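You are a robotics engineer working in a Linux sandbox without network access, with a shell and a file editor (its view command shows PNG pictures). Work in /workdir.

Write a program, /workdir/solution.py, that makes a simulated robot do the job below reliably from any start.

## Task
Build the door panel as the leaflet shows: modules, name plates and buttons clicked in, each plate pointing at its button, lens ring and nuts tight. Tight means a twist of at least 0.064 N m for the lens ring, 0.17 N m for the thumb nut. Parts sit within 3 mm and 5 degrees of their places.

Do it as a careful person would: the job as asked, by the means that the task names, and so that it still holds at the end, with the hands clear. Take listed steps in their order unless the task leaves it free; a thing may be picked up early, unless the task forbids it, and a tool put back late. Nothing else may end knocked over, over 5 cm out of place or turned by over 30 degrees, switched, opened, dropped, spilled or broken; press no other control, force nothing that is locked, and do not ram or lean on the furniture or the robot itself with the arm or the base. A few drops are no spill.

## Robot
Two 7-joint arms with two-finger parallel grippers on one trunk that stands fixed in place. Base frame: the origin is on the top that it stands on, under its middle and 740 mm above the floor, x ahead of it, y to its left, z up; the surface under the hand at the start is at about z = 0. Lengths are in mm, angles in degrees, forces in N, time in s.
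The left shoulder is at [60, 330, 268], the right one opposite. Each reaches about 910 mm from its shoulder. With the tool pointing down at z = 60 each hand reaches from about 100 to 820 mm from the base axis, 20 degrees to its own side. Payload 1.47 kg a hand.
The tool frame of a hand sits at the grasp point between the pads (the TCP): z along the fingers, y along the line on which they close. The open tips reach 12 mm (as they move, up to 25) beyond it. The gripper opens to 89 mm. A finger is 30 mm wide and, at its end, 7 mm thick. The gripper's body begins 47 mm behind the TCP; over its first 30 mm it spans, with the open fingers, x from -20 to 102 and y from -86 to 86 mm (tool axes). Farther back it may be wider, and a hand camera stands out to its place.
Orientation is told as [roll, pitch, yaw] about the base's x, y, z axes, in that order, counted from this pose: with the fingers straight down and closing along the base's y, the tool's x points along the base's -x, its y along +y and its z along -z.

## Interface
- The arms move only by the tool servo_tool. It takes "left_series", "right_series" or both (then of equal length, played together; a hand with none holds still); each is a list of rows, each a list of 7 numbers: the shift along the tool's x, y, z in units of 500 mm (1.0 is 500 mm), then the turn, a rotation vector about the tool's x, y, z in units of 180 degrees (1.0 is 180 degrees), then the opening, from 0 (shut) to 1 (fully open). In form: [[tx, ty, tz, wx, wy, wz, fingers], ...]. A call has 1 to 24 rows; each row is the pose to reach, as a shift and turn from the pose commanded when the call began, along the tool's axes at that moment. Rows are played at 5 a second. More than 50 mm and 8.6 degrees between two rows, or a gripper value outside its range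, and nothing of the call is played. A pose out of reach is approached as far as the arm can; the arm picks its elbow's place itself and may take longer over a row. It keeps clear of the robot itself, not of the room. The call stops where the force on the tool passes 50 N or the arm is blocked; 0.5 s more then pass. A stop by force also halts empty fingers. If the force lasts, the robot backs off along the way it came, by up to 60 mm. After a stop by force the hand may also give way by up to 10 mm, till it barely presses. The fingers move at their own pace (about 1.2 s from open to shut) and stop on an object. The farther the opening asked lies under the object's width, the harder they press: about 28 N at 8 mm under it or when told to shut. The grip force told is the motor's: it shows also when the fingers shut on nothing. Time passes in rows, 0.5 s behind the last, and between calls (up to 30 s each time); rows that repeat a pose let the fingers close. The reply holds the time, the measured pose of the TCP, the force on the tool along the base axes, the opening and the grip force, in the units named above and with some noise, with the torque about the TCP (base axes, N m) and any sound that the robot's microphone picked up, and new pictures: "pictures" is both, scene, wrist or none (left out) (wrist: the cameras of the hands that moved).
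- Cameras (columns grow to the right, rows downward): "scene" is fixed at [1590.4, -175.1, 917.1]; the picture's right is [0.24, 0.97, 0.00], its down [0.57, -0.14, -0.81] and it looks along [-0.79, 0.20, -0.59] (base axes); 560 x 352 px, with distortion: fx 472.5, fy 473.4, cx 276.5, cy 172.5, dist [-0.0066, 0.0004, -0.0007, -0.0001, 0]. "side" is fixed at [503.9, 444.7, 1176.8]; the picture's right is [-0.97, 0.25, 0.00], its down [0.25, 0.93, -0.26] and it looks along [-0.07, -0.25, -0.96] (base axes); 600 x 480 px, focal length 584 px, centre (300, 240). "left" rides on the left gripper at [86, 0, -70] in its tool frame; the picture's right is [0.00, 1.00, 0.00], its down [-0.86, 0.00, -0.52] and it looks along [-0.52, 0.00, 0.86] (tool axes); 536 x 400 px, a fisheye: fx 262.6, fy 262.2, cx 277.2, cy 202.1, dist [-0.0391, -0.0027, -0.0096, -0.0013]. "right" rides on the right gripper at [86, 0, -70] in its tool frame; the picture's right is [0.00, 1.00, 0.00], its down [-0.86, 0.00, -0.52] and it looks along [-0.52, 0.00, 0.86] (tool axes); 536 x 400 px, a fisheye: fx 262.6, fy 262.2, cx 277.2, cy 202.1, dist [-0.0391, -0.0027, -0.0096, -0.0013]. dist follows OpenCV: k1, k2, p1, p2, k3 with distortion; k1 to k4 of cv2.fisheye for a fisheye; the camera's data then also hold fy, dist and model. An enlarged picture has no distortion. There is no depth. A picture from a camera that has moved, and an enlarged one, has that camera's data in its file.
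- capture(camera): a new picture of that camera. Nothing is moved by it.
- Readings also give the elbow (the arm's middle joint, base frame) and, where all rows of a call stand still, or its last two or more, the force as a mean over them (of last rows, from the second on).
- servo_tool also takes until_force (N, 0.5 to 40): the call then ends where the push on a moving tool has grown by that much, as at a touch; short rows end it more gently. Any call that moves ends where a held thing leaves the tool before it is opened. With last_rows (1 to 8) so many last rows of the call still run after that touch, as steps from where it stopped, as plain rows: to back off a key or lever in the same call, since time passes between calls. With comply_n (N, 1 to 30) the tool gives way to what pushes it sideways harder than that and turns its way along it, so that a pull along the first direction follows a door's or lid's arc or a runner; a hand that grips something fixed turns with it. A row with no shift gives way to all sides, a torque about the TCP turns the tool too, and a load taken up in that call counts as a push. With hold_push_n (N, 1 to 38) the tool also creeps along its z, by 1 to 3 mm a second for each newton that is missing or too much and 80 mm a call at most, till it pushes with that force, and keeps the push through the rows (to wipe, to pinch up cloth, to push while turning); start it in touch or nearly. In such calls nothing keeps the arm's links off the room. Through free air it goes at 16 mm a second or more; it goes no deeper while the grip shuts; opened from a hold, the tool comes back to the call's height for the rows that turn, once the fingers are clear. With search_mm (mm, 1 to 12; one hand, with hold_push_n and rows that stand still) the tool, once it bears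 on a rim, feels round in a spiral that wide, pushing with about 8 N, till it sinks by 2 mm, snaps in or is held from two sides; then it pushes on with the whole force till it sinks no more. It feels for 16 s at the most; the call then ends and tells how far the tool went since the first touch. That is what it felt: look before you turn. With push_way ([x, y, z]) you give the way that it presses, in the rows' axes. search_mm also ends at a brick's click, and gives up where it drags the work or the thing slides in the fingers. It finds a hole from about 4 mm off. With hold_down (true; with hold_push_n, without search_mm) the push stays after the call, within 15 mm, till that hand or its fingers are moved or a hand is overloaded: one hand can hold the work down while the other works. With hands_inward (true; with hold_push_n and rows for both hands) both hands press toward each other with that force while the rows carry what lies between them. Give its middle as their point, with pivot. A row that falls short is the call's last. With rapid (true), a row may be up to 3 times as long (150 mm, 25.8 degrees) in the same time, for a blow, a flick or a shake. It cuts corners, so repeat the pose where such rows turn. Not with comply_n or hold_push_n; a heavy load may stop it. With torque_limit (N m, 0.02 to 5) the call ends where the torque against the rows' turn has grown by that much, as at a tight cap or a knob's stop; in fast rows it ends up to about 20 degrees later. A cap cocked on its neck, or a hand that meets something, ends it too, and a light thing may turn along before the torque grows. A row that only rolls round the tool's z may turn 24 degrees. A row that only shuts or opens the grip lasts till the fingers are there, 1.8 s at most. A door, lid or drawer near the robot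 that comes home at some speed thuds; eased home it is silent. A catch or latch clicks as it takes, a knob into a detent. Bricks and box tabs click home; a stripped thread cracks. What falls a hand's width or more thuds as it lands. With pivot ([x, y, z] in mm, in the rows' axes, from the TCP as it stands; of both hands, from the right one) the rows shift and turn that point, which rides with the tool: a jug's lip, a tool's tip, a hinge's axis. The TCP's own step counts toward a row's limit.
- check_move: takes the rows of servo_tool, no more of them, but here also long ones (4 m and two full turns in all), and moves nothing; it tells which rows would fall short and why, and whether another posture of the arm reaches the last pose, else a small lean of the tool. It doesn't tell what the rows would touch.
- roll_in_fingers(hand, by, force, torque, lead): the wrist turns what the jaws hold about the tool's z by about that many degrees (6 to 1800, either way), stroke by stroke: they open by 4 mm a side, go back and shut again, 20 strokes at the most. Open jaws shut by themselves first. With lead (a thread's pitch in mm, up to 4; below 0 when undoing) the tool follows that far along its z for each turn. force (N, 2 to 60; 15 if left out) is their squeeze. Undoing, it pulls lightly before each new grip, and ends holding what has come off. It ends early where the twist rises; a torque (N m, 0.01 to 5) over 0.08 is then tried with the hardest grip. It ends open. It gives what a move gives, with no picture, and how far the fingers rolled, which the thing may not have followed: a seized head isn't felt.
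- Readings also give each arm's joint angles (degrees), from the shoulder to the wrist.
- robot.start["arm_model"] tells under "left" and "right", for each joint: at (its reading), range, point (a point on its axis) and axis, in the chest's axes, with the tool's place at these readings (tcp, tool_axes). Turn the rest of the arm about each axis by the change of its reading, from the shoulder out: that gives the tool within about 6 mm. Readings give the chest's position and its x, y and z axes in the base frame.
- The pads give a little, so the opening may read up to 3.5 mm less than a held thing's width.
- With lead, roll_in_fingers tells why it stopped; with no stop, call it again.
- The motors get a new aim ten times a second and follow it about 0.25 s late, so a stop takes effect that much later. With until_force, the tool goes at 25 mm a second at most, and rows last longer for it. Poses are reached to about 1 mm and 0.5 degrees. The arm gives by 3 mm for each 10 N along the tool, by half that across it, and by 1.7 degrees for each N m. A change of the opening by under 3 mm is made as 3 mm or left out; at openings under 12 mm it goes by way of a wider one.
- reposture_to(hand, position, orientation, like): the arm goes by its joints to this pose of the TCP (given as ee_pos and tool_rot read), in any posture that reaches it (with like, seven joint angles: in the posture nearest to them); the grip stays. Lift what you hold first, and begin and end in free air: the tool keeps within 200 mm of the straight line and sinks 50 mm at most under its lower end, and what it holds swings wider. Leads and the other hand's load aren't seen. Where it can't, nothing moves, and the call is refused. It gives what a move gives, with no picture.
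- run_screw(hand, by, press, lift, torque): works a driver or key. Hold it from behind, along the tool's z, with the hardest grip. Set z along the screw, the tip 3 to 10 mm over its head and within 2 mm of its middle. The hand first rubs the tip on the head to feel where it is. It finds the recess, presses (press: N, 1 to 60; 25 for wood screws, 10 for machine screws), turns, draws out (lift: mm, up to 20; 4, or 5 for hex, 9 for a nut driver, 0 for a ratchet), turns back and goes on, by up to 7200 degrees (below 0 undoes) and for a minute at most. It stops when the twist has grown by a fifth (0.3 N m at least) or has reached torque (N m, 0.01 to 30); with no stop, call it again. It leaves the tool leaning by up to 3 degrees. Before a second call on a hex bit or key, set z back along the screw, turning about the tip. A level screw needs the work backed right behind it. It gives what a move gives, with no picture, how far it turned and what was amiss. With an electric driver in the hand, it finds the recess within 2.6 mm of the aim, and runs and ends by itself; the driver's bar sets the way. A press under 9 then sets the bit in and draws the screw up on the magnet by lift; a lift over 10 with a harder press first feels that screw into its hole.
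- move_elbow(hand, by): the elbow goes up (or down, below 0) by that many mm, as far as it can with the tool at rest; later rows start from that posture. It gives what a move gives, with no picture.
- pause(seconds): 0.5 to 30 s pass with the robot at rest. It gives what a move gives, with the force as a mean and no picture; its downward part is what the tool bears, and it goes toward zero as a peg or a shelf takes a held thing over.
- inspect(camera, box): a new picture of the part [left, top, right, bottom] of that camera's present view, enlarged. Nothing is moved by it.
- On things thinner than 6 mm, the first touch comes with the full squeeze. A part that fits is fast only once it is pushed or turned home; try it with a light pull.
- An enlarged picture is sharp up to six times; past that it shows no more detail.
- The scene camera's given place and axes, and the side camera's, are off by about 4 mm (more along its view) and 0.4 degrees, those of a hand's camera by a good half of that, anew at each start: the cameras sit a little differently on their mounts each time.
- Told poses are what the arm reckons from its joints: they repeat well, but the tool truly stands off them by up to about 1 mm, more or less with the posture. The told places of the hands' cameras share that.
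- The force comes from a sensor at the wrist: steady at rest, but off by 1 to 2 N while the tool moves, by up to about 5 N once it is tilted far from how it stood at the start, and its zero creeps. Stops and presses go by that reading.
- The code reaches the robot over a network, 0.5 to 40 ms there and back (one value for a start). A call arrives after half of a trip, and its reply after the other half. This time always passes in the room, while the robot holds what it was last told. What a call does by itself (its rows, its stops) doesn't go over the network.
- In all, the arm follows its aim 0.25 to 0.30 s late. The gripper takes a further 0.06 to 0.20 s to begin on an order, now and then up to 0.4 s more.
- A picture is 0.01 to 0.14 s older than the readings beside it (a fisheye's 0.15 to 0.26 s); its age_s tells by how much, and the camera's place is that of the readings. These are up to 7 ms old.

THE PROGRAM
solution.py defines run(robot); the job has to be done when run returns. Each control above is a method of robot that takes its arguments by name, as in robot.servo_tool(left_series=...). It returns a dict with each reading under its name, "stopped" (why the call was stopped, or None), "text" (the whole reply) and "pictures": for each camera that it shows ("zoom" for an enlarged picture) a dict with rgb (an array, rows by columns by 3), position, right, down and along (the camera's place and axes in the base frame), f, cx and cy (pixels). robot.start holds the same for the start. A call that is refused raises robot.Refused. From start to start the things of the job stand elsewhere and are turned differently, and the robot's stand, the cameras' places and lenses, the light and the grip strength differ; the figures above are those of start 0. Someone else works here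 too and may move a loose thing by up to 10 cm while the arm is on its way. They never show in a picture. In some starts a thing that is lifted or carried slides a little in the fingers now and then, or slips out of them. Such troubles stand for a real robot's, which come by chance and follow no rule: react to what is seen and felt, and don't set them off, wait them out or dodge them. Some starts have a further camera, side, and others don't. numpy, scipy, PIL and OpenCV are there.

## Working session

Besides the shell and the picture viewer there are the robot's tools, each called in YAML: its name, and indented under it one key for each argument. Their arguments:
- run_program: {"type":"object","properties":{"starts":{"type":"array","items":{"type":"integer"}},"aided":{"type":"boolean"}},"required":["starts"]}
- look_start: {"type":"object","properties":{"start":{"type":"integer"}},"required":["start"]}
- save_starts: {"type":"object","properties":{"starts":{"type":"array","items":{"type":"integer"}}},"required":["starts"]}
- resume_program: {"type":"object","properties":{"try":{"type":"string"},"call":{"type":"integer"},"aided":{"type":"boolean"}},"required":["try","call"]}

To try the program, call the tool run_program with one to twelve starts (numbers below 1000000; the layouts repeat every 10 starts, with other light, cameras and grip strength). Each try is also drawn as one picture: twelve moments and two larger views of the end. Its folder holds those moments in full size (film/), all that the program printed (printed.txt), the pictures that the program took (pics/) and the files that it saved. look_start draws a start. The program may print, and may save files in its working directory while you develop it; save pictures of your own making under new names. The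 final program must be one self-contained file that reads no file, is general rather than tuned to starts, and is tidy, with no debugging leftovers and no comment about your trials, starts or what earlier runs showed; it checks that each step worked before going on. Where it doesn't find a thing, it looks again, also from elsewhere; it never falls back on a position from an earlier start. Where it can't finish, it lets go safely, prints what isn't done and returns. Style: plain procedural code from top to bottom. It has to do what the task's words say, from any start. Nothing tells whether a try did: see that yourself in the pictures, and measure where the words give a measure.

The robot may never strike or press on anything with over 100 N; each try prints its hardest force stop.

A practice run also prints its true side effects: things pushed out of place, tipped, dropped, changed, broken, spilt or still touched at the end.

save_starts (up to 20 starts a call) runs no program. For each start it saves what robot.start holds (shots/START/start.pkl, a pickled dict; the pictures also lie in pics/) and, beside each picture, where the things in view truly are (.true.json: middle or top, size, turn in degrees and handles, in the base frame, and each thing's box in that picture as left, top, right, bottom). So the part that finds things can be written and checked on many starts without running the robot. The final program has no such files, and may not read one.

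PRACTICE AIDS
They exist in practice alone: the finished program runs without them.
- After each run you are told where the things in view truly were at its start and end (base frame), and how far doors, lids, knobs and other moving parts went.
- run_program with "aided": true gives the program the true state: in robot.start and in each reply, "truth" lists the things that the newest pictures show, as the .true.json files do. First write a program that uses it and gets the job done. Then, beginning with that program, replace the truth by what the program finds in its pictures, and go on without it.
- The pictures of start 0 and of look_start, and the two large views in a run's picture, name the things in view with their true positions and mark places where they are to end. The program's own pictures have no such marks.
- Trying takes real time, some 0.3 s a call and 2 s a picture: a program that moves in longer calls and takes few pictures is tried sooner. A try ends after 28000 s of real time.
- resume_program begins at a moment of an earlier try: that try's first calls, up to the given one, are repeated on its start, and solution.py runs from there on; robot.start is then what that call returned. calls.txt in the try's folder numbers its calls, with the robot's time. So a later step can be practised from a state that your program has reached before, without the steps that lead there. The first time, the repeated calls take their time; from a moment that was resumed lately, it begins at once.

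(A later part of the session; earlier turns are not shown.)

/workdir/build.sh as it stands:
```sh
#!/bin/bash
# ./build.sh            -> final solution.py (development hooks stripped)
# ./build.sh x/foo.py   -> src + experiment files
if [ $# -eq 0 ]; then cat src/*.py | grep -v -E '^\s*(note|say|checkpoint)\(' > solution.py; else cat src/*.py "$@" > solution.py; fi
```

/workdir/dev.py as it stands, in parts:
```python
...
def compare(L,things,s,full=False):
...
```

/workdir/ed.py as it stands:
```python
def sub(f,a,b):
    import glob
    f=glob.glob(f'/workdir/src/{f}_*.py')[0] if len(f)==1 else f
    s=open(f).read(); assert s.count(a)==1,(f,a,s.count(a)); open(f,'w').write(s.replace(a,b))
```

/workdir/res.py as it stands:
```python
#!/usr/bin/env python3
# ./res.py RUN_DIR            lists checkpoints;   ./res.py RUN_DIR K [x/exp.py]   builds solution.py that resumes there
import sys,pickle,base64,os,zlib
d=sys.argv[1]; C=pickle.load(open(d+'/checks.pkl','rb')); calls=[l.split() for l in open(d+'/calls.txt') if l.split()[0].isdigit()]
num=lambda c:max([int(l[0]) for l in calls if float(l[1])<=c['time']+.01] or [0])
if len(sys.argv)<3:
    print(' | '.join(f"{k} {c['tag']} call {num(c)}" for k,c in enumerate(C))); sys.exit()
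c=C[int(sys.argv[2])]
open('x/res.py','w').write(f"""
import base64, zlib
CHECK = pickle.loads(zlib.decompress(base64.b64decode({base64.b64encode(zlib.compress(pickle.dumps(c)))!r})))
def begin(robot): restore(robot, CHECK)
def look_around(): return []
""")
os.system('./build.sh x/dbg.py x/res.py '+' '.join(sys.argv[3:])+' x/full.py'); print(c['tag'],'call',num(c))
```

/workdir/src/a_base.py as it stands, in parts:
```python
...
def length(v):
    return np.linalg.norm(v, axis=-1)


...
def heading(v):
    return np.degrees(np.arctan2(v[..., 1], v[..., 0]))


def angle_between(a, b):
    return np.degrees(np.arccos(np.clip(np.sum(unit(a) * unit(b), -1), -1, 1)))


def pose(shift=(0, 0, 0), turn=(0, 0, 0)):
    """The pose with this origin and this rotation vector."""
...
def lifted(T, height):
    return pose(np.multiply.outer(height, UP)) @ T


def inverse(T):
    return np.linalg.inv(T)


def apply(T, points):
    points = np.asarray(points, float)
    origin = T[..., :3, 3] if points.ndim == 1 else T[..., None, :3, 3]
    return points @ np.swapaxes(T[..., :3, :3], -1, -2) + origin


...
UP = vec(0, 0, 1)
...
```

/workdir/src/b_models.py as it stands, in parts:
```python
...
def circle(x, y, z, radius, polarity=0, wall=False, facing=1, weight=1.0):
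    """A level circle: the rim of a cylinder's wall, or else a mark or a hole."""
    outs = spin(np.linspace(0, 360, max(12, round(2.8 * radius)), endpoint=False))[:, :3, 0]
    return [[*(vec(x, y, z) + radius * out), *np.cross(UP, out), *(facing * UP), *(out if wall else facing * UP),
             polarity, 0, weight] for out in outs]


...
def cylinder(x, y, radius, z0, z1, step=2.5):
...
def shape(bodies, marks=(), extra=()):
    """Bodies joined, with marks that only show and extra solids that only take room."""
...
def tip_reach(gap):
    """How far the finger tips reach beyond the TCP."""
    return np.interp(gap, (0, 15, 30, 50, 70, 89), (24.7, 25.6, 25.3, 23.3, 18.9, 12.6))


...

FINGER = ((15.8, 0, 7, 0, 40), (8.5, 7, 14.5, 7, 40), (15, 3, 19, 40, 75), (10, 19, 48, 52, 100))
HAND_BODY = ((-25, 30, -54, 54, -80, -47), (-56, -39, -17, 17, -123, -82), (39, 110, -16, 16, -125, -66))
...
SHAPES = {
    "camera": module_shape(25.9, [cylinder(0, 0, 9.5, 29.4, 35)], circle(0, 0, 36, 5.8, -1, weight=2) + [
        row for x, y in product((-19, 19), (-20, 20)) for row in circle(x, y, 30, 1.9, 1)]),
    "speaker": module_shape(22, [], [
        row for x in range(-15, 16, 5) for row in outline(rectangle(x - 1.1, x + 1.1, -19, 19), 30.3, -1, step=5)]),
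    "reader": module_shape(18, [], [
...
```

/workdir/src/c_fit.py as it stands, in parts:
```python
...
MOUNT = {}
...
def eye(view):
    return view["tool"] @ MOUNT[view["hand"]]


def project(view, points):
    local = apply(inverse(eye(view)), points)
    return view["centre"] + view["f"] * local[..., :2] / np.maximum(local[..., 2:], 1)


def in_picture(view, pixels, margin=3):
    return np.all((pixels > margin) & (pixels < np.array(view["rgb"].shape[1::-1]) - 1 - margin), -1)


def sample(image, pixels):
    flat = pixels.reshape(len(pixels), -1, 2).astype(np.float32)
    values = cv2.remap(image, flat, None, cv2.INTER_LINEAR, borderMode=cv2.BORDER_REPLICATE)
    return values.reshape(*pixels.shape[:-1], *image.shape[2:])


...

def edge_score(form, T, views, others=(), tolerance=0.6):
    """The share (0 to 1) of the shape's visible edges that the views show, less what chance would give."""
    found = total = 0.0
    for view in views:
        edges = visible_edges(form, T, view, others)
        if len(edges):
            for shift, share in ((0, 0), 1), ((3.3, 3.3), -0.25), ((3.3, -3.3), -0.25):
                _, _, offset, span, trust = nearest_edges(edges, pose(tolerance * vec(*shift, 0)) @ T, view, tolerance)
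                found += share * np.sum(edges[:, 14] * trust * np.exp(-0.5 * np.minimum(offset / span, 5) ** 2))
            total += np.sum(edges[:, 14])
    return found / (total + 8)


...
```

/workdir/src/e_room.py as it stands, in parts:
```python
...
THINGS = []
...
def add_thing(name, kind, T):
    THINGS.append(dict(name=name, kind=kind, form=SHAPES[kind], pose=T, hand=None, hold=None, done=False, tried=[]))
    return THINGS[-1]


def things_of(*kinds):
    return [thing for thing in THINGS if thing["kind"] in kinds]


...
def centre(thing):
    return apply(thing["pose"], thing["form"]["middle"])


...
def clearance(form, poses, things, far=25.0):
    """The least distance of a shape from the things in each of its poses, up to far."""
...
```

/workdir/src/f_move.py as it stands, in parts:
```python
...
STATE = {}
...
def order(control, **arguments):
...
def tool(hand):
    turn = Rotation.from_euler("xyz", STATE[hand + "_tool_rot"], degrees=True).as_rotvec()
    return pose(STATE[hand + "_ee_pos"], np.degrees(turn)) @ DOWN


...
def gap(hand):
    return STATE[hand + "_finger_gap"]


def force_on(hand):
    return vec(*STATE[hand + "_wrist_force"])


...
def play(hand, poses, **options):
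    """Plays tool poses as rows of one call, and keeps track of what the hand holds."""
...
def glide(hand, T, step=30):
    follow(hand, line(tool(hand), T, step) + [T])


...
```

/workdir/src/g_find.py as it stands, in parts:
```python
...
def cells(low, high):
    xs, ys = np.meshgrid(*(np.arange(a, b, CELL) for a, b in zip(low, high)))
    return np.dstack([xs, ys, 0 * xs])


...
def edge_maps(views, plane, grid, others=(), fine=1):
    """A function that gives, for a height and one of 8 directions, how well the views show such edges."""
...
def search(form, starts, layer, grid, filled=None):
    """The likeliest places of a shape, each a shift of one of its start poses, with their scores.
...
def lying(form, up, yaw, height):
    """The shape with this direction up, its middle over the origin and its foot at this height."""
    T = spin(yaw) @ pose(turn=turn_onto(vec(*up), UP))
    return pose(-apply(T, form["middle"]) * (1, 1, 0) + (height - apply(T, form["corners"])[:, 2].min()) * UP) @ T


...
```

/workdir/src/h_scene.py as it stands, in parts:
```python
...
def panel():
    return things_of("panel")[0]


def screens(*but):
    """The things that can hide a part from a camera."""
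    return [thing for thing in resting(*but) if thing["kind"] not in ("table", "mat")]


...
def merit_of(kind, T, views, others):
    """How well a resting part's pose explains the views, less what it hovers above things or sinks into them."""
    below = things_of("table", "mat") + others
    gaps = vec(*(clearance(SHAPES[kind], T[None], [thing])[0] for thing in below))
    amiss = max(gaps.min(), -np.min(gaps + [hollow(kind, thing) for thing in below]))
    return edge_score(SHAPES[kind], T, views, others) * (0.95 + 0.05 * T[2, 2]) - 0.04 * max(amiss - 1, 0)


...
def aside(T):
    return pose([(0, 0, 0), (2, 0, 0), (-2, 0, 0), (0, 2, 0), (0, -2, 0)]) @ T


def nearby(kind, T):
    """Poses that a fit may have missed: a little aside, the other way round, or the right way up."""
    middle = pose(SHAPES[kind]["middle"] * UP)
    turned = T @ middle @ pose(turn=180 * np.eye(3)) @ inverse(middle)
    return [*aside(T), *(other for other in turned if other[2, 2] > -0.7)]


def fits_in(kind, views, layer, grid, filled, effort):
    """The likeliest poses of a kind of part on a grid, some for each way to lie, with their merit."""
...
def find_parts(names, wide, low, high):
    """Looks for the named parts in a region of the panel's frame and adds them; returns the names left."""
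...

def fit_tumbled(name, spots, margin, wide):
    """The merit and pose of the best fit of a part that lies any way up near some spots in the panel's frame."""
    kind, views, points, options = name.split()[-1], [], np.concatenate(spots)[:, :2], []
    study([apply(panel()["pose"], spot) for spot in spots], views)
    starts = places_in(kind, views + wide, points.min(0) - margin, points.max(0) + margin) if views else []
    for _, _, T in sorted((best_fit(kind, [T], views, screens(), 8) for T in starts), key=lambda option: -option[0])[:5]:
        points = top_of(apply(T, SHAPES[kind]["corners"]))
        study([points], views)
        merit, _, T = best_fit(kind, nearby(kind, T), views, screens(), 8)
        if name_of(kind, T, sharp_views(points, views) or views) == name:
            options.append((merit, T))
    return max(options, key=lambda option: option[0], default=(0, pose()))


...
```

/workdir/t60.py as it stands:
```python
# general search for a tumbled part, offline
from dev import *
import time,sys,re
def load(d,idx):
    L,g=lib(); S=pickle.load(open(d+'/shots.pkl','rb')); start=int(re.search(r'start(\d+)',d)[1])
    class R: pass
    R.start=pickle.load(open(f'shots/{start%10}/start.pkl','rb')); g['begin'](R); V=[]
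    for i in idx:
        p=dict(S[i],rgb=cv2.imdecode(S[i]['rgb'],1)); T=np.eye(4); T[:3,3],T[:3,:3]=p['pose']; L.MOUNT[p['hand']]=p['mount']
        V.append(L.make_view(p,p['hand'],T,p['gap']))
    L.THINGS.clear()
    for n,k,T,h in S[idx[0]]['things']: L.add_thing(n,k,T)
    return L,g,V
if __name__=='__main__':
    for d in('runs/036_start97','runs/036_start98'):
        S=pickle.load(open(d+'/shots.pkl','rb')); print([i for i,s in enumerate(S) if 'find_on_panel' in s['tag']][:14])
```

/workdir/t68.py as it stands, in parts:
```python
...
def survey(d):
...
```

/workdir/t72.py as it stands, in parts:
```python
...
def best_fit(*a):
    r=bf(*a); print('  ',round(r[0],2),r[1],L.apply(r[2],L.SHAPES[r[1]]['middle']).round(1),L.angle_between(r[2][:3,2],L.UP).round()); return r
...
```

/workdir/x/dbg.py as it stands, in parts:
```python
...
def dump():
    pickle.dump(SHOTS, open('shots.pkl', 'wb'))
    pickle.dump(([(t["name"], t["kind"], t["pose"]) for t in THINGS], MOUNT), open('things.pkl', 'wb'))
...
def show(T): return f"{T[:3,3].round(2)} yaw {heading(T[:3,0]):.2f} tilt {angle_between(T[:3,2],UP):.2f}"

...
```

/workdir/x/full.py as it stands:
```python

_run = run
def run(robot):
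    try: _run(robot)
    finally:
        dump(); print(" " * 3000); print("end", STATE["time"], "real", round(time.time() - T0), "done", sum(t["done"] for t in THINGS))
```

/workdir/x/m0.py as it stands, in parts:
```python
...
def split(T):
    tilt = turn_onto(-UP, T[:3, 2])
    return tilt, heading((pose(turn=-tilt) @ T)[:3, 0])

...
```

```bash
cd /workdir && cat > x/e40.py <<'E'

_touch = touch
def touch(hand, T, force, step=5):
    r = _touch(hand, T, force, step)
    rail = [t for t in things_of("rail") if t["done"]][0]
    p = apply(inverse(tool(hand)) @ rail["pose"], [(x, y, 30) for x in range(-117, 118, 3) for y in (4, 7)])
    p = p[np.abs(p[:, 0]) < 16]
    print("TOUCH", r, "left", (inverse(T) @ tool(hand))[:3, 3].round(1), "gap", gap(hand), "flange", p[[0, 1, -2, -1]].round(1).tolist(), "tip", tip_reach(gap(hand)), force_on(hand), STATE[hand + "_ft_torque"])
    if r:
        play(hand, [lifted(tool(hand), -1.5)] * 3); print(force_on(hand), STATE[hand + "_ft_torque"])
        order("capture", camera="scene"); order("inspect", camera="scene", box=[230, 100, 330, 200])
        glide(hand, lifted(tool(hand), 50))
    raise SystemExit
    return r
E
./res.py runs/038_start127 19 x/e40.py
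```

```text
rail call 1033
```

resume_program:
  try: "runs/038_start127"
  call: 1033

```text
start 127: the program ran to its end; ended at 1680 s after 14 calls; force stops 0; side effects: none; picture: runs/039_start127/film.png
truly, at the start (base frame, mm): side rail middle [494.0, 70.0, 23.0], turned 135.0 degrees; end block middle [444.0, 246.0, 18.0], turned -61.0 degrees; side rail middle [572.0, 110.0, 23.0], turned 112.0 degrees; end block middle [291.0, 303.0, 18.0], turned 135.0 degrees; camera module middle [580.0, -191.0, 26.0], turned 135.0 degrees; speaker module middle [635.0, -242.0, 23.0], turned -100.0 degrees; reader module middle [753.0, -88.0, 23.0], turned 122.0 degrees; lens ring middle [690.0, -161.0, 14.0], turned 45.0 degrees; white name plate middle [69.0, 124.0, 8.0], turned 36.0 degrees; call button middle [272.0, 182.0, 16.0], turned -165.0 degrees; yellow name plate middle [293.0, 141.0, 16.0], turned -70.0 degrees; call button middle [240.0, 219.0, 16.0], turned 135.0 degrees; green name plate middle [182.0, 182.0, 16.0], turned 63.0 degrees; call button middle [203.0, 291.0, 16.0], turned -154.0 degrees; thumb nut middle [221.0, 344.0, 16.0], turned 45.0 degrees; thumb nut middle [243.0, 382.0, 16.0], turned -15.0 degrees
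truly, at the end (base frame, mm): side rail middle [382.0, -79.0, 15.0], turned 143.0 degrees; end block middle [444.0, 247.0, 17.0], turned -61.0 degrees; side rail middle [400.0, -25.0, 53.0], turned 135.0 degrees; end block middle [291.0, 303.0, 18.0], turned 135.0 degrees; camera module middle [495.0, -72.0, 38.0], turned -46.0 degrees; speaker module middle [459.0, -35.0, 35.0], turned 135.0 degrees; reader module middle [427.0, -4.0, 35.0], turned -45.0 degrees; lens ring middle [495.0, -72.0, 56.0], turned 114.0 degrees; white name plate middle [404.0, 34.0, 46.0], turned 135.0 degrees; call button middle [385.0, 15.0, 46.0], turned -144.0 degrees; yellow name plate middle [380.0, 58.0, 46.0], turned 136.0 degrees; call button middle [337.0, 63.0, 46.0], turned -116.0 degrees; green name plate middle [356.0, 82.0, 46.0], turned 136.0 degrees; call button middle [361.0, 39.0, 46.0], turned -129.0 degrees; thumb nut middle [221.0, 344.0, 16.0], turned 45.0 degrees; thumb nut middle [243.0, 382.0, 16.0], turned -15.0 degrees
                                                                                                                                                                                                                                                                                                                                                                                                                                                                                                                                                                                                                                                                                                                                                                                                                                                                                                                                                                                                                                                                                                                                                                                                                                                                                                                                                                                                         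                                                                                                                                                                                                                                                                                                                                                                                                                                                                                                                                                                                                                                                                                                                                                                                                                                                                                                                                                                                                                                                                                                                                                             
end 1679.7 real 1742 done 11
```

```bash
cd /workdir && grep -v "^ *$" runs/039_start127/printed.txt | cut -c1-400 | head
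```

```text
rail t=1668 real=1727 right c5.2 w10 tip[ 0.  -2.2  5.1] A[ 38 419  43   0   2 104] B[ 43 463 243  33 -31 -43]
   1674 confirm 0.58 d[-0.4  0.1 -0. ] r[ 0.   0.1 -0. ] 
TOUCH True left [-0.2  0.9 -4.3] gap 19.6 flange [[-15.1, 32.2, -21.8], [-14.7, 29.2, -21.7], [14.6, 36.2, -21.9], [15.0, 33.3, -21.8]] tip 25.508000000000003 [-1.8 -0.4 -0.5] [0.05, -0.25, 0.02]
[-1.9 -0.7  0.3] [0.1, -0.28, 0.0]
end 1679.7 real 1742 done 11
```

```bash
cd /workdir
cat ed.py; cat t70.py; cat src/e_room.py | head -50; cat t35.py
```

```text
def sub(f,a,b):
    import glob
    f=glob.glob(f'/workdir/src/{f}_*.py')[0] if len(f)==1 else f
    s=open(f).read(); assert s.count(a)==1,(f,a,s.count(a)); open(f,'w').write(s.replace(a,b))
from t68 import *
ims=[]
for d in sys.argv[1:]:
    L,g,C,W,things=survey(d); L.THINGS.clear(); s=int(re.search(r'start(\d+)',d)[1]); form=L.SHAPES['rail']
    x=[x for x in layout(s) if 'rail' in x['name']][1]
    for n,k,T,h in things:
        if L.length(L.apply(T,L.SHAPES[k]['middle'])-x['centre'])>8: L.add_thing(n,k,T)
    pts=L.apply(L.pose(x['centre'])@L.spin(x['yaw']),[(u,0,0) for u in range(-120,121,10)]); V=L.sharp_views(pts,C)[:3]; R=[]
    for yaw in(0,180):
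        for r in(1,-1):
            T=L.pose(x['centre'])@L.spin(x['yaw']+yaw)@L.pose(turn=(r*x['tilt'],0,0))@L.pose(-form['middle'])
            R.append(L.best_fit('rail',L.aside(T),V,L.screens(),8))
    print(d,x['centre'],x['tilt'],len(V),[round(r[0],2) for r in R]); m,_,T=max(R,key=lambda r:r[0])
    print('  ',L.apply(T,form['middle']).round(1),T[2,:3].round(2),[round(L.edge_score(form,T,[v],L.screens()),2) for v in V],[round(v['f']/L.length(L.eye(v)[:3,3]-x['centre']),2) for v in V])
    ims+=[cv2.resize(draw(L,v,[(form,T)],1.5),(750,750)) for v in V[:2]]
cv2.imwrite('v/a.png',np.vstack([np.hstack(ims[k:k+2]) for k in range(0,len(ims),2)]))


# ---------------------------------------------------------------- what stands where
# A thing has a name, a kind, a shape and a pose. While a hand holds it, "hand" names that hand
# and "hold" is the tool's pose in the thing's frame.

THINGS = []
ARM_MARGIN = dict(leaflet=8, trunk=8, panel=8, table=35)


def add_thing(name, kind, T):
    THINGS.append(dict(name=name, kind=kind, form=SHAPES[kind], pose=T, hand=None, hold=None, done=False, tried=[]))
    return THINGS[-1]


def things_of(*kinds):
    return [thing for thing in THINGS if thing["kind"] in kinds]


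def resting(*but):
    """The things that no hand holds, without the given ones."""
    return [thing for thing in THINGS if not thing["hand"] and not any(thing is other for other in but)]


def held(hand):
    return next((thing for thing in THINGS if thing["hand"] == hand), None)


def centre(thing):
    return apply(thing["pose"], thing["form"]["middle"])


def corners_of(thing):
    return apply(thing["pose"], thing["form"]["corners"])


def clearance(form, poses, things, far=25.0):
    """The least distance of a shape from the things in each of its poses, up to far."""
    room = np.full(len(poses), far, float)
    for thing in things:
        other, relative = thing["form"], inverse(thing["pose"]) @ poses
        spread = apply(relative, form["corners"]) - other["middle"]
        outside = np.maximum(spread.min(1), -spread.max(1)) - other["size"] / 2
        near = np.flatnonzero((outside.max(1) < room) & (room > -3))
        if len(near):
            inward = distance(other["solids"], apply(relative[near], form["points"])).min(1)
            outward = distance(form["solids"], apply(inverse(relative[near]), other["points"])).min(1)
            room[near] = np.minimum(room[near], np.minimum(inward, outward))
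    return room

# whole job on the kinematic mock, vision stubbed
from t30 import *
from mock import Mock
for s in map(int,sys.argv[1:]):
    L,g=world(s); m=Mock(g,s%10); L.STATE['robot']=m; t0=time.time(); print('==',s)
    lf=L.things_of('leaflet')[0]
    if s%10 in(5,8): lf['home']=lf['pose']; lf['pose']=pickle.load(open(f'aside{s%10}.pkl','rb'))
    g['see_leaflet']=lambda *a:0
    g['note']=lambda *a:0
    def say(p):
        m.width[p['hand']]=p['width']
        if VERB: print(p['thing']['name'],p['hand'],round(p['cost'],1),round(m.t),m.calls,round(time.time()-t0))
    g['say']=say
    for f in('confirm','measure','check_seat'): g[f]=lambda *a:0
    g['seat_view']=lambda *a:0; g['panel_seen']=lambda *a:L.panel()['pose']
    def drag_free(t):
        h,A,B=L.plan_drag(t); print('   drag',t['name'],h); L.go(h,L.hover(A),0); L.glide(h,A); L.glide(h,B); L.glide(h,L.hover(B)); t['pose']=L.pose((B-A)[:3,3])@t['pose']
    g["drag_free"]=drag_free
    def find_lost():
        for t in L.THINGS: t["lost"]=False
    g["find_lost"]=find_lost
    gr=g['grip']
    def grip(h,t,hold,w,*a): m.width[h]=w; gr(h,t,hold,w,*a)
    g['grip']=grip
    lg=g['let_go']
    def let_go(h): m.width[h]=0; lg(h)
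    g['let_go']=let_go
    rp=g['reposture']
    def reposture(h,T,q):
        if VERB: print('    reposture',h,L.joints_of(h)[0].round(),q.round())
        rp(h,T,q)
    g['reposture']=reposture
    for h in L.HANDS:
        rp(h,L.ARM[h]['home'],L.ARM[h]['parked'][0])
    def back():
        if 'home' in lf:
            m.width=dict.fromkeys(L.HANDS,30); L.put_leaflet_back(); D=lf['pose']@L.inverse(lf['home']); print('  back',L.length(L.apply(lf['pose'],lf['form']['corners'])-L.apply(lf['home'],lf['form']['corners'])).round(),(lf['pose']-lf['home'])[:3,3].round(),(L.apply(lf['pose'],L.BALANCE)-L.apply(lf['home'],L.BALANCE)).round(),L.turn_of(D).round())
    try: L.build(); back(); [L.park(h) for h in L.HANDS]
    except L.Trouble as e: print('FAILED',e)
    print('  sim',round(m.t),'calls',m.calls,'cpu',round(time.time()-t0))
```

```bash
cd /workdir && cp -r src old/src_c13_start && cat > e1.py <<'E'
from ed import sub
J='/workdir/src/j_hand.py'
sub('b','''FINGER = ((15.8, 0, 7, 0, 40), (8.5, 7, 14.5, 7, 40), (15, 3, 19, 40, 75), (10, 19, 48, 52, 100))''',
'''FINGER = ((15.8, 0, 7, 0, 40), (8.5, 7, 14.5, 7, 40), (15, 3, 19, 40, 75), (10, 19, 28, 44, 52), (10, 19, 48, 52, 100))''')
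sub('c','''def edge_score(form, T, views, others=(), tolerance=0.6):
    """The share (0 to 1) of the shape's visible edges that the views show, less what chance would give."""
''','''def edge_tally(form, T, views, others=(), tolerance=0.6):
    """How many of the shape's visible edge samples the views show beyond chance, and how many there are."""
''')
sub('c','''    return found / (total + 8)
''','''    return found, total + 8


def edge_score(form, T, views, others=(), tolerance=0.6):
    """The share (0 to 1) of the shape's visible edges that the views show."""
    return np.divide(*edge_tally(form, T, views, others, tolerance))
''')
sub('h','''def fit_tumbled(name, spots, margin, wide):''','''def doubt(kind, T, views):
    """What speaks against a part's pose: the views show edges of other things that it would hide."""
    cover, shown = dict(form=SHAPES[kind], pose=T), 0
    for thing in screens():
        if clearance(cover["form"], T[None], [thing])[0] < 20:
            shown += np.subtract(*(edge_tally(thing["form"], thing["pose"], views, screens(thing) + more)[0]
                                   for more in ([], [cover])))
    return max(shown, 0) / edge_tally(cover["form"], T, views, screens())[1]


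def fit_tumbled(name, spots, margin, wide):''')
sub('h','''            options.append((merit, T))
    return max''','''            options.append((merit - doubt(kind, T, views), T))
    return max''')
E
python3 e1.py; cat t67.py; grep -n "tumbled" runs/038_*/printed.txt | cut -c1-120
```

```text
from t60 import *
np.set_printoptions(suppress=True,linewidth=200)
# t67.py RUN NAME wide-range close-list : find_tumbled with study replaced by stored views
d,name=sys.argv[1:3]; W=list(range(*map(int,sys.argv[3].split(':')))); C=list(map(int,sys.argv[4].split(',')))
S=pickle.load(open(d+'/shots.pkl','rb')); W=[i for i in W if S[i]['tag'].startswith('overview')]
L,g,V=load(d,C+W); close,wide=V[:len(C)],V[len(C):]
for t in L.THINGS: t['done']=False
def study(spots,views):
    if not views:
        views+=L.sharp_views(spots[0],close) if len(spots)==1 else []
        print('study',spots[0].mean(0).round(),len(spots),len(views))
g['study']=study; g['note']=lambda tag,_,m,T:print(tag,round(m,2),L.apply(T,L.SHAPES[name.split()[-1]]['middle']).round(1),T[2,:3].round(2))
t=time.time(); L.find_tumbled(name,wide); print(round(time.time()-t))
runs/038_start120/printed.txt:94:   1002 tumbled 0.44 d[480.  -37.3  50.2] r[  0.3  -0.5 157.9] 
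runs/038_start121/printed.txt:218:   1433 tumbled 0.47 d[352.6  14.3  68.2] r[ -1.    0.  144.9] 
runs/038_start121/printed.txt:231:   1681 tumbled 0.46 d[450.7 -41.6  60.6] r[-13.6   7.  -34.2] 
runs/038_start121/printed.txt:261:   2284 tumbled 0.47 d[464.6 -72.2  50.4] r[ -1.1   1.3 -12.3] 
runs/038_start122/printed.txt:198:   1273 tumbled 0.45 d[343.   47.4  64.9] r[  7.8  18.1 141.8] 
runs/038_start122/printed.txt:219:   1571 tumbled 0.46 d[319.8  85.   58.6] r[   1.3   -1.2 -143.3] 
runs/038_start123/printed.txt:189:   1253 tumbled 0.47 d[259.7  48.2  37.2] r[ -0.7   0.7 -89.9] 
runs/038_start124/printed.txt:78:   686 tumbled 0.44 d[376.5  -0.5  44.4] r[-49.3  20.8 127.2] 
runs/038_start124/printed.txt:86:   993 tumbled 0.28 d[ 468.  -110.    61.3] r[-112.4   45.1   89.6] 
runs/038_start124/printed.txt:87:   1224 tumbled 0.26 d[465.  -96.2  66.5] r[-149.8   62.6   42.5] 
runs/038_start124/printed.txt:89:   1434 tumbled 0.26 d[465.7 -95.6  66.4] r[-151.4   64.    44.7] 
runs/038_start124/printed.txt:91:   1640 tumbled 0.23 d[451.9 -92.1  63.7] r[128.1 -53.9  75.1] 
runs/038_start124/printed.txt:93:   1866 tumbled 0.25 d[ 462.2 -102.8   58. ] r[-32.2 -69.2 -36.7] 
runs/038_start124/printed.txt:95:   2127 tumbled 0.26 d[ 467.8 -110.3   60.9] r[-111.8   44.7   90.1] 
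runs/038_start124/printed.txt:97:   2356 tumbled 0.27 d[465.  -96.2  66.7] r[-149.5   61.8   40.9] 
runs/038_start126/printed.txt:182:   1072 tumbled 0.33 d[363.2 -32.8  50.7] r[  88.6 -131.7  -35.3] 
runs/038_start126/printed.txt:234:   1653 tumbled 0.38 d[368.2 -42.6  63.4] r[ 13.4  15.2 174.8] 
runs/038_start126/printed.txt:247:   1837 tumbled 0.42 d[ 466.  -133.3   62.5] r[-11.2   7.6 -18.3] 
runs/038_start127/printed.txt:22:   416 tumbled 0.39 d[485.8 -59.7  54.3] r[ 97.3 -17.   76.7] 
runs/038_start127/printed.txt:83:   838 tumbled 0.55 d[423.6 -19.4  49.8] r[ -0.7  -1.3 149.4] 
```

```bash
cd /workdir && cat > t74.py <<'E'
from t60 import *
import subprocess
np.set_printoptions(suppress=True,linewidth=200)
KINDS=('camera','speaker','reader','ring','plate','button','rail','block','nut')
for s in (120,121,122,123,124,126,127):
    d=f'runs/038_start{s}'; S=pickle.load(open(d+'/shots.pkl','rb')); last=None
    for l in open(d+'/printed.txt'):
        m=re.match(r'(\w+ )?(\w+): ',l)
        if m and m[2] in KINDS: last=m[2]
        m=re.match(r'\s*(\d+) tumbled ([\d.]+) d\[(.*?)\] r\[(.*?)\]',l)
        if not m: continue
        t=int(m[1]); idx=[i for i,x in enumerate(S) if 'fit_tumbled' in x['tag'] and t-110<x['time']<=t+1][-8:]
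        if not idx: continue
        L,g,V=load(d,idx[::-1]); T=L.pose(np.array(m[3].split(),float),np.array(m[4].split(),float))
        for th in [x for x in L.THINGS if x['kind']==last and L.length(x['pose'][:3,3]-T[:3,3])<1]: L.THINGS.remove(th)
        for h in L.HANDS: L.MOUNT.setdefault(h,L.pose())
        t0=time.time(); print(s,t,last,m[2],round(L.merit_of(last,T,V,L.screens()),2),'doubt',round(L.doubt(last,T,V),2),round(time.time()-t0,1),flush=True)
E
python3 t74.py
```

```text
120 1002 plate 0.44 0.46 doubt 0.03 0.3
121 1433 block 0.47 0.48 doubt 0.01 0.2
121 1681 block 0.46 0.43 doubt 0.01 0.4
121 2284 nut 0.47 0.53 doubt 0.03 0.3
122 1273 block 0.45 0.45 doubt 0.02 0.4
122 1571 nut 0.46 0.5 doubt 0.02 0.3
123 1253 button 0.47 0.47 doubt 0.0 0.1
124 686 plate 0.44 0.44 doubt 0.02 0.1
124 993 plate 0.28 0.29 doubt 0.22 0.2
124 1224 plate 0.26 0.26 doubt 0.2 0.2
124 1434 plate 0.26 0.25 doubt 0.13 0.2
124 1640 plate 0.23 0.23 doubt 0.2 0.2
124 1866 plate 0.25 0.25 doubt 0.23 0.2
124 2127 plate 0.26 0.26 doubt 0.17 0.2
124 2356 plate 0.27 0.27 doubt 0.14 0.2
126 1072 button 0.33 0.33 doubt 0.37 0.3
126 1653 block 0.38 0.34 doubt 0.03 0.6
126 1837 block 0.42 0.23 doubt 0.01 0.4
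127 416 camera 0.39 0.32 doubt 0.01 0.1
127 838 ring 0.55 0.55 doubt 0.03 0.2
```

```bash
cd /workdir && cat > t75.py <<'E'
# collect close views of buttons (any tilt) with truth
from t60 import *
out=[]
for d in sorted(glob.glob('runs/03[678]_*')):
    try: S=pickle.load(open(d+'/shots.pkl','rb'))
    except Exception: continue
    groups={}
    for i,s in enumerate(S):
        if not s.get('truth') or not s['tag'].startswith('study'): continue
        E=np.eye(4); E[:3,3],E[:3,:3]=s['pose']; E=E@s['mount']; n=cv2.imdecode(s['rgb'],1).shape
        for x in s['truth']:
            if 'button' in x['name'] and x['centre'][2]<25:
                p=np.linalg.inv(E)@np.r_[x['centre'],1]; u=np.array([s['cx'],s['cy']])+s['f']*p[:2]/p[2]
                if p[2]>0 and np.all(u>60) and np.all(u<n[0]-60) and s['f']/p[2]>2.6: groups.setdefault((tuple(x['centre']),x['tilt']),[]).append(i)
    for (c,t),idx in groups.items():
        if len(idx)>=2: out.append((d,c,t,idx[:2]))
pickle.dump(out,open('buttons.pkl','wb'))
print([(d[5:],c,t) for d,c,t,i in out if t>30]); print(len(out))
E
python3 t75.py
```

```text
[('037_start112', (335.0, 15.0, 16.0), 180), ('037_start112', (365.0, 223.0, 16.0), 180), ('037_start112', (362.0, 222.0, 16.0), 180), ('037_start116', (228.0, 74.0, 16.0), 88), ('037_start116', (225.0, 68.0, 16.0), 90), ('037_start116', (217.0, 56.0, 16.0), 92), ('037_start116', (228.0, 67.0, 16.0), 90), ('037_start116', (209.0, 47.0, 16.0), 90), ('037_start117', (285.0, 45.0, 16.0), 92), ('037_start117', (236.0, -31.0, 8.0), 90), ('037_start117', (278.0, 60.0, 16.0), 90), ('038_start121', (462.0, 54.0, 16.0), 180), ('038_start121', (648.0, -54.0, 16.0), 90), ('038_start121', (204.0, 118.0, 16.0), 92), ('038_start123', (334.0, -81.0, 16.0), 90), ('038_start126', (323.0, -194.0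, 8.0), 92), ('038_start127', (327.0, 13.0, 16.0), 180), ('038_start127', (658.0, -101.0, 16.0), 90), ('038_start128', (342.0, -74.0, 8.0), 180), ('038_start128', (503.0, 78.0, 16.0), 90), ('038_start128', (506.0, 81.0, 16.0), 180), ('038_start128', (503.0, 84.0, 16.0), 90), ('038_start128', (632.0, 95.0, 8.0), 180), ('038_start128', (529.0, 51.0, 16.0), 92)]
60
```

```bash
cd /workdir && cat > t76.py <<'E'
from t60 import *
np.set_printoptions(suppress=True,linewidth=200)
B=pickle.load(open('buttons.pkl','rb')); B=[b for b in B if b[2]>30]+[b for b in B if b[2]<=30][::4]
def variants(L):
    marks=L.circle(0, 0, 16.1, 4.95) + L.circle(0, 0, 16.1, 5.9) + L.circle(0, 0, 16.1, 6.9, weight=0.5)
    sol=L.SHAPES['button']['solids']
    def mk(z0,z1,m): return L.shape([(L.cylinder(0,0,7.95,z0,z1)[0],sol)],m)
    V={'old':L.SHAPES['button']}
    def mk2(z0,z1,m):
        f=L.shape([L.cylinder(0,0,7.95,z0,z1)],m); return dict(f,corners=L.SHAPES['button']['corners'])
    V['a']=mk2(1.2,14.8,marks)
    V['b']=mk2(1.2,14.8,L.circle(0, 0, 16.1, 4.95) + L.circle(0, 0, 16.1, 5.9)+L.circle(0,0,16,6.8,wall=True,weight=.5)+L.circle(0,0,0,6.8,wall=True,facing=-1,weight=.5))
    V['c']=mk2(1.2,14.8,L.circle(0, 0, 16.1, 4.95) + L.circle(0, 0, 16.1, 5.9)+L.circle(0,0,16,6.8,wall=True)+L.circle(0,0,0,6.8,wall=True,facing=-1))
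    return V
for d,c,tilt,idx in B:
    L,g,V=load(d,idx); L.THINGS[:]=[t for t in L.THINGS if not(t['kind']=='button' and L.length(L.centre(t)-c)<8)]
    p=L.apply(L.inverse(L.panel()['pose']),np.array(c,float))[:2]; W=L.cells(p-30,p+30); inside=(L.length(W[...,:2]-p)<10).astype(np.float32)
    layer=L.edge_maps(V,L.panel()['pose'],W,L.screens(),fine=3); row=[]
    for n,f in variants(L).items():
        L.SHAPES['button']=f
        fits=list(L.fits_in('button',V,layer,W,inside,1)); o=[L.best_fit('button',L.nearby('button',T),V,L.screens()) for _,_,T in sorted(fits,key=lambda o:-o[0])[:4]]
        m,_,T=max(o,key=lambda o:o[0]); a=L.angle_between(T[:3,2],L.UP)
        row.append(f"{n} {m:.2f} {'  ' if abs(a-tilt)<20 else '!!'}{a:3.0f} h{L.heading(T[:3,2]) if 30<a<150 else 0:4.0f}")
    print(d[5:],tilt,' | '.join(row),flush=True)
E
python3 t76.py
```

```text
037_start112 180 old 0.43   180 h   0 | a 0.45   180 h   0 | b 0.47   180 h   0 | c 0.49   180 h   0
037_start112 180 old 0.44   180 h   0 | a 0.41   180 h   0 | b 0.43   180 h   0 | c 0.44   180 h   0
037_start112 180 old 0.42   180 h   0 | a 0.42   180 h   0 | b 0.43   180 h   0 | c 0.45   180 h   0
037_start116 88 old 0.37    90 h -27 | a 0.39    90 h -28 | b 0.16 !!  0 h   0 | c 0.17 !!180 h   0
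037_start116 90 old 0.20    90 h-112 | a 0.20    90 h-114 | b 0.19    90 h  65 | c 0.19    90 h-113
037_start116 92 old 0.38    90 h -45 | a 0.36    90 h -44 | b 0.37    90 h -45 | c 0.20 !!180 h   0
037_start116 90 old 0.42    90 h -39 | a 0.41    90 h -38 | b 0.41    90 h -38 | c 0.41    90 h -38
037_start116 90 old 0.40    90 h -47 | a 0.41    90 h -47 | b 0.41    90 h -47 | c 0.41    90 h -47
037_start117 92 old 0.25 !!180 h   0 | a 0.24 !!180 h   0 | b 0.21 !!180 h   0 | c 0.19    90 h -71
037_start117 90 old 0.23 !!180 h   0 | a 0.21 !!180 h   0 | b 0.20 !!180 h   0 | c 0.20 !!180 h   0
037_start117 90 old 0.25 !!180 h   0 | a 0.25 !!180 h   0 | b 0.22 !!180 h   0 | c 0.20 !!180 h   0
038_start121 180 old 0.49   180 h   0 | a 0.47   180 h   0 | b 0.47   180 h   0 | c 0.47   180 h   0
038_start121 90 old 0.24 !!180 h   0 | a 0.22    90 h 158 | b 0.20 !!  0 h   0 | c 0.18 !!  0 h   0
038_start121 92 old 0.42    90 h -38 | a 0.39    90 h -39 | b 0.41    90 h -39 | c 0.19    90 h-135
038_start123 90 old 0.42    90 h -49 | a 0.29    90 h-136 | b 0.29    90 h  44 | c 0.30    90 h-137
038_start126 92 old 0.23    90 h 137 | a 0.22    90 h-133 | b 0.20    90 h 137 | c 0.20    90 h-133
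038_start127 180 old 0.48   180 h   0 | a 0.47   180 h   0 | b 0.50   180 h   0 | c 0.52   180 h   0
038_start127 90 old 0.20 !!180 h   0 | a 0.19    90 h 158 | b 0.21    90 h 158 | c 0.19 !!180 h   0
038_start128 180 old 0.48   180 h   0 | a 0.45   180 h   0 | b 0.43   180 h   0 | c 0.42   180 h   0
038_start128 90 old 0.35    90 h-129 | a 0.25    90 h  50 | b 0.28    90 h  50 | c 0.33    90 h-129
038_start128 180 old 0.46   180 h   0 | a 0.46   180 h   0 | b 0.45   180 h   0 | c 0.45   180 h   0
038_start128 90 old 0.37    90 h 133 | a 0.31    90 h -47 | b 0.32    90 h -47 | c 0.33    90 h -47
038_start128 180 old 0.44   180 h   0 | a 0.44   180 h   0 | b 0.44   180 h   0 | c 0.44   180 h   0
038_start128 92 old 0.32    90 h  21 | a 0.20    90 h 112 | b 0.19    90 h 112 | c 0.19    90 h -67
037_start110 0 old 0.52     0 h   0 | a 0.52     0 h   0 | b 0.53     0 h   0 | c 0.51     0 h   0
037_start111 0 old 0.56     0 h   0 | a 0.55     0 h   0 | b 0.54     0 h   0 | c 0.53     0 h   0
037_start113 0 old 0.51     0 h   0 | a 0.53     0 h   0 | b 0.53     0 h   0 | c 0.53     0 h   0
037_start116 0 old 0.54     0 h   0 | a 0.55     0 h   0 | b 0.54     0 h   0 | c 0.54     0 h   0
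037_start119 0 old 0.58     0 h   0 | a 0.56     0 h   0 | b 0.55     0 h   0 | c 0.54     0 h   0
038_start121 0 old 0.53     0 h   0 | a 0.52     0 h   0 | b 0.51     0 h   0 | c 0.53     0 h   0
038_start123 0 old 0.52     0 h   0 | a 0.53     0 h   0 | b 0.53     0 h   0 | c 0.53     0 h   0
038_start126 0 old 0.53     0 h   0 | a 0.54     0 h   0 | b 0.54     0 h   0 | c 0.53     0 h   0
038_start127 0 old 0.58     0 h   0 | a 0.57     0 h   0 | b 0.57     0 h   0 | c 0.56     0 h   0
```

```bash
cd /workdir && cat > t77.py <<'E'
from t60 import *
np.set_printoptions(suppress=True,linewidth=200)
B=pickle.load(open('buttons.pkl','rb')); B=[b for b in B if 30<b[2]<150]
for d,c,tilt,idx in B:
    L,g,V=load(d,idx); L.THINGS[:]=[t for t in L.THINGS if not(t['kind']=='button' and L.length(L.centre(t)-c)<8)]
    p=L.apply(L.inverse(L.panel()['pose']),np.array(c,float))[:2]; W=L.cells(p-30,p+30); inside=(L.length(W[...,:2]-p)<10).astype(np.float32)
    layer=L.edge_maps(V,L.panel()['pose'],W,L.screens(),fine=3); row=[]; f=L.SHAPES['button']
    def tell(m,T):
        a=L.angle_between(T[:3,2],L.UP); return f"{m:.2f} {'  ' if abs(a-tilt)<20 else '!!'}{a:3.0f} h{L.heading(T[:3,2]) if 30<a<150 else 0:4.0f}"
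    fits=list(L.fits_in('button',V,layer,W,inside,2)); o=[L.best_fit('button',L.nearby('button',T),V,L.screens()) for _,_,T in sorted(fits,key=lambda o:-o[0])[:6]]
    m,_,T=max(o,key=lambda o:o[0]); row.append(tell(m,T))
    o=sorted((L.best_fit('button',[L.pose((*c[:2],0))@L.lying(f,(1,0,0),y,c[2]-8)],V,L.screens()) for y in range(0,360,10)),key=lambda o:-o[0])
    m,_,T=o[0]; row.append(tell(m,T))
    for a in (90,180):
        m2,_,T2=next(x for x in o if abs(L.angle_between(x[2][:3,2],T[:3,2])-a)<30); row.append(tell(m2,T2))
    print(d[5:],tilt,' | '.join(row),flush=True)
E
python3 t77.py
```

```text
037_start116 88 0.37    90 h -28 | 0.36    90 h -29 | 0.15    90 h  61 | 0.30    90 h 151
037_start116 90 0.19    89 h -23 | 0.30    90 h -31 | 0.22    90 h-121 | 0.26    90 h 149
037_start116 92 0.38    91 h -45 | 0.37    90 h -44 | 0.14    90 h  40 | 0.32    90 h 132
037_start116 90 0.42    90 h -38 | 0.41    90 h -38 | 0.17    90 h  70 | 0.36    90 h 141
037_start116 90 0.40    90 h -47 | 0.40    90 h -48 | 0.13    90 h  50 | 0.34    90 h 132
037_start117 92 0.33    90 h  20 | 0.41    90 h  12 | 0.19    90 h 101 | 0.32    90 h-168
037_start117 90 0.28    89 h -44 | 0.43    90 h -32 | 0.17    90 h-120 | 0.40    90 h 148
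037_start117 90 0.34    90 h-159 | 0.44    90 h  20 | 0.19    90 h 111 | 0.34    90 h-160
038_start121 90 0.35    91 h-108 | 0.36    90 h-103 | 0.19    90 h 160 | 0.26    90 h  73
038_start121 92 0.42    90 h -38 | 0.40    90 h -39 | 0.20    90 h  59 | 0.37    90 h 141
038_start123 90 0.42    89 h -49 | 0.48    90 h -53 | 0.30    90 h  38 | 0.42    90 h 127
038_start126 92 0.24    90 h-132 | 0.30    90 h 140 | 0.23    90 h-130 | 0.30    90 h -40
038_start127 90 0.46    91 h-107 | 0.46    90 h-107 | 0.19    90 h 161 | 0.34    90 h  72
038_start128 90 0.36    93 h-130 | 0.35    90 h  52 | 0.20    90 h 141 | 0.35    90 h-128
038_start128 90 0.38    91 h 132 | 0.36    90 h 131 | 0.22    90 h  41 | 0.33    90 h -48
038_start128 92 0.42    92 h  19 | 0.34    90 h  19 | 0.15    90 h -61 | 0.34    90 h-161
```

```bash
cd /workdir && cat > e1.py <<'E'
from ed import sub
sub('h','''def nearby(kind, T):
    """Poses that a fit may have missed: a little aside, the other way round, or the right way up."""
    middle = pose(SHAPES[kind]["middle"] * UP)
    turned = T @ middle @ pose(turn=180 * np.eye(3)) @ inverse(middle)
    return [*aside(T), *(other for other in turned if other[2, 2] > -0.7)]
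''','''def nearby(kind, T):
    """Poses that a fit may have missed: a little aside or askew, the other way round, or the right way up."""
    middle, size = pose(SHAPES[kind]["middle"] * UP), SHAPES[kind]["size"]
    askew = np.diag(np.minimum(450 / np.sqrt(size @ size - size ** 2), 12))
    turned = T @ middle @ pose(turn=np.r_[180 * np.eye(3), askew, -askew]) @ inverse(middle)
    return [*aside(T), *(other for other in turned if other[2, 2] > min(T[2, 2] - 0.3, -0.7))]


def polished(kind, T, views, lean=1):
    """The merit and pose of the best fit near a first one."""
    merit = 0
    for _ in range(3):
        before, (merit, _, T) = merit, best_fit(kind, nearby(kind, T), views, screens(), lean)
        if not before + 0.02 < merit < 0.45 or merit < 0.15:
            break
    return merit, T
''')
sub('h','''                merit, _, T = best_fit(kind, nearby(kind, T), sharp, screens())
''','''                merit, T = polished(kind, T, sharp)
''')
sub('h','''        merit, _, T = best_fit(kind, nearby(kind, T), views, screens(), 8)
''','''        merit, T = polished(kind, T, views, 8)
''')
E
python3 e1.py; sed -i "s/o=\[L.best_fit('button',L.nearby('button',T),V,L.screens()) for _,_,T in sorted(fits,key=lambda o:-o\[0\])\[:6\]\]/o=[L.polished('button',T,V) for _,_,T in sorted(fits,key=lambda o:-o[0])[:6]]/; s/m,_,T=max(o,key=lambda o:o\[0\]); row.append(tell(m,T))/m,T=max(o,key=lambda o:o[0]); row.append(tell(m,T))/" t77.py; python3 t77.py
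cat > t78.py <<'E'
from t68 import *
for d in sys.argv[1:]:
    L,g,C,W,things=survey(d); L.THINGS.clear(); s=int(re.search(r'start(\d+)',d)[1])
    for n,k,T,h in things:
        if k not in L.RESTS or k=='panel': L.add_thing(n,k,T)
    g['note']=lambda n,t,m,T:t.update(merit=m)
    t=time.time(); left=L.find_parts(NAMES,W,*L.TABLE)
    print(d[5:],round(time.time()-t),'s left',left,compare(L,L.THINGS,s),flush=True)
E
python3 t78.py runs/038_start124 runs/036_start98
```

```text
037_start116 88 0.40    94 h -26 | 0.36    90 h -29 | 0.15    90 h  61 | 0.30    90 h 151
037_start116 90 0.31    89 h -32 | 0.30    90 h -31 | 0.22    90 h-121 | 0.26    90 h 149
037_start116 92 0.38    91 h -45 | 0.37    90 h -44 | 0.14    90 h  40 | 0.32    90 h 132
037_start116 90 0.43    90 h -38 | 0.41    90 h -38 | 0.17    90 h  70 | 0.36    90 h 141
037_start116 90 0.40    90 h -47 | 0.40    90 h -48 | 0.13    90 h  50 | 0.34    90 h 132
037_start117 92 0.46    92 h  13 | 0.41    90 h  12 | 0.19    90 h 101 | 0.32    90 h-168
037_start117 90 0.45    90 h -33 | 0.43    90 h -32 | 0.17    90 h-120 | 0.40    90 h 148
037_start117 90 0.44    90 h  20 | 0.44    90 h  20 | 0.19    90 h 111 | 0.34    90 h-160
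038_start121 90 0.40    93 h-106 | 0.36    90 h-103 | 0.19    90 h 160 | 0.26    90 h  73
038_start121 92 0.42    91 h -37 | 0.40    90 h -39 | 0.20    90 h  59 | 0.37    90 h 141
038_start123 90 0.49    89 h -54 | 0.48    90 h -53 | 0.30    90 h  38 | 0.42    90 h 127
038_start126 92 0.26    88 h-131 | 0.30    90 h 140 | 0.23    90 h-130 | 0.30    90 h -40
038_start127 90 0.46    92 h-107 | 0.46    90 h-107 | 0.19    90 h 161 | 0.34    90 h  72
038_start128 90 0.36    93 h-129 | 0.35    90 h  52 | 0.20    90 h 141 | 0.35    90 h-128
038_start128 90 0.38    92 h 132 | 0.36    90 h 131 | 0.22    90 h  41 | 0.33    90 h -48
038_start128 92 0.46    93 h  17 | 0.34    90 h  19 | 0.15    90 h -61 | 0.34    90 h-161
038_start124 147 s left [] rea:0.78 spe:0.74 blo:0.69 cam:0.61 rai:0.54 blo:0.50 rai:0.33 rin:0.70 but:0.60 but:0.56 whi:0.55 nut:0.55 but:0.54 nut:0.51 yel:0.51 gre:0.46
036_start98 180 s left [] rea:0.57 cam:0.55 spe:0.54 rai:0.53 blo:0.49 blo:0.45 rai:0.31 but:0.56 but:0.56 rin:0.54 gre:0.50 nut:0.50 yel:0.49 nut:0.48 whi:0.45 but:0.43
```

```bash
cd /workdir && cat > t79.py <<'E'
from t68 import *
ims=[]
for d in sys.argv[1:]:
    L,g,C,W,things=survey(d); G=L.cells((-420,-200),(-270,-80))
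    G=cv2.resize(G,None,fx=4,fy=4); P=L.apply([T for n,k,T,h in things if n=='panel'][0],G)
    v=max(C+W,key=lambda v:L.in_picture(v,L.project(v,P[::20,::20])).mean()*v['f']/L.length(L.eye(v)[:3,3]-P[160,200]))
    ims.append(L.sample(v['rgb'],L.project(v,P))[...,::-1])
cv2.imwrite('v/a.png',np.hstack(ims))
E
python3 t79.py runs/038_start124 runs/036_start98 runs/038_start123 runs/038_start121
```

```text
(no output)
```

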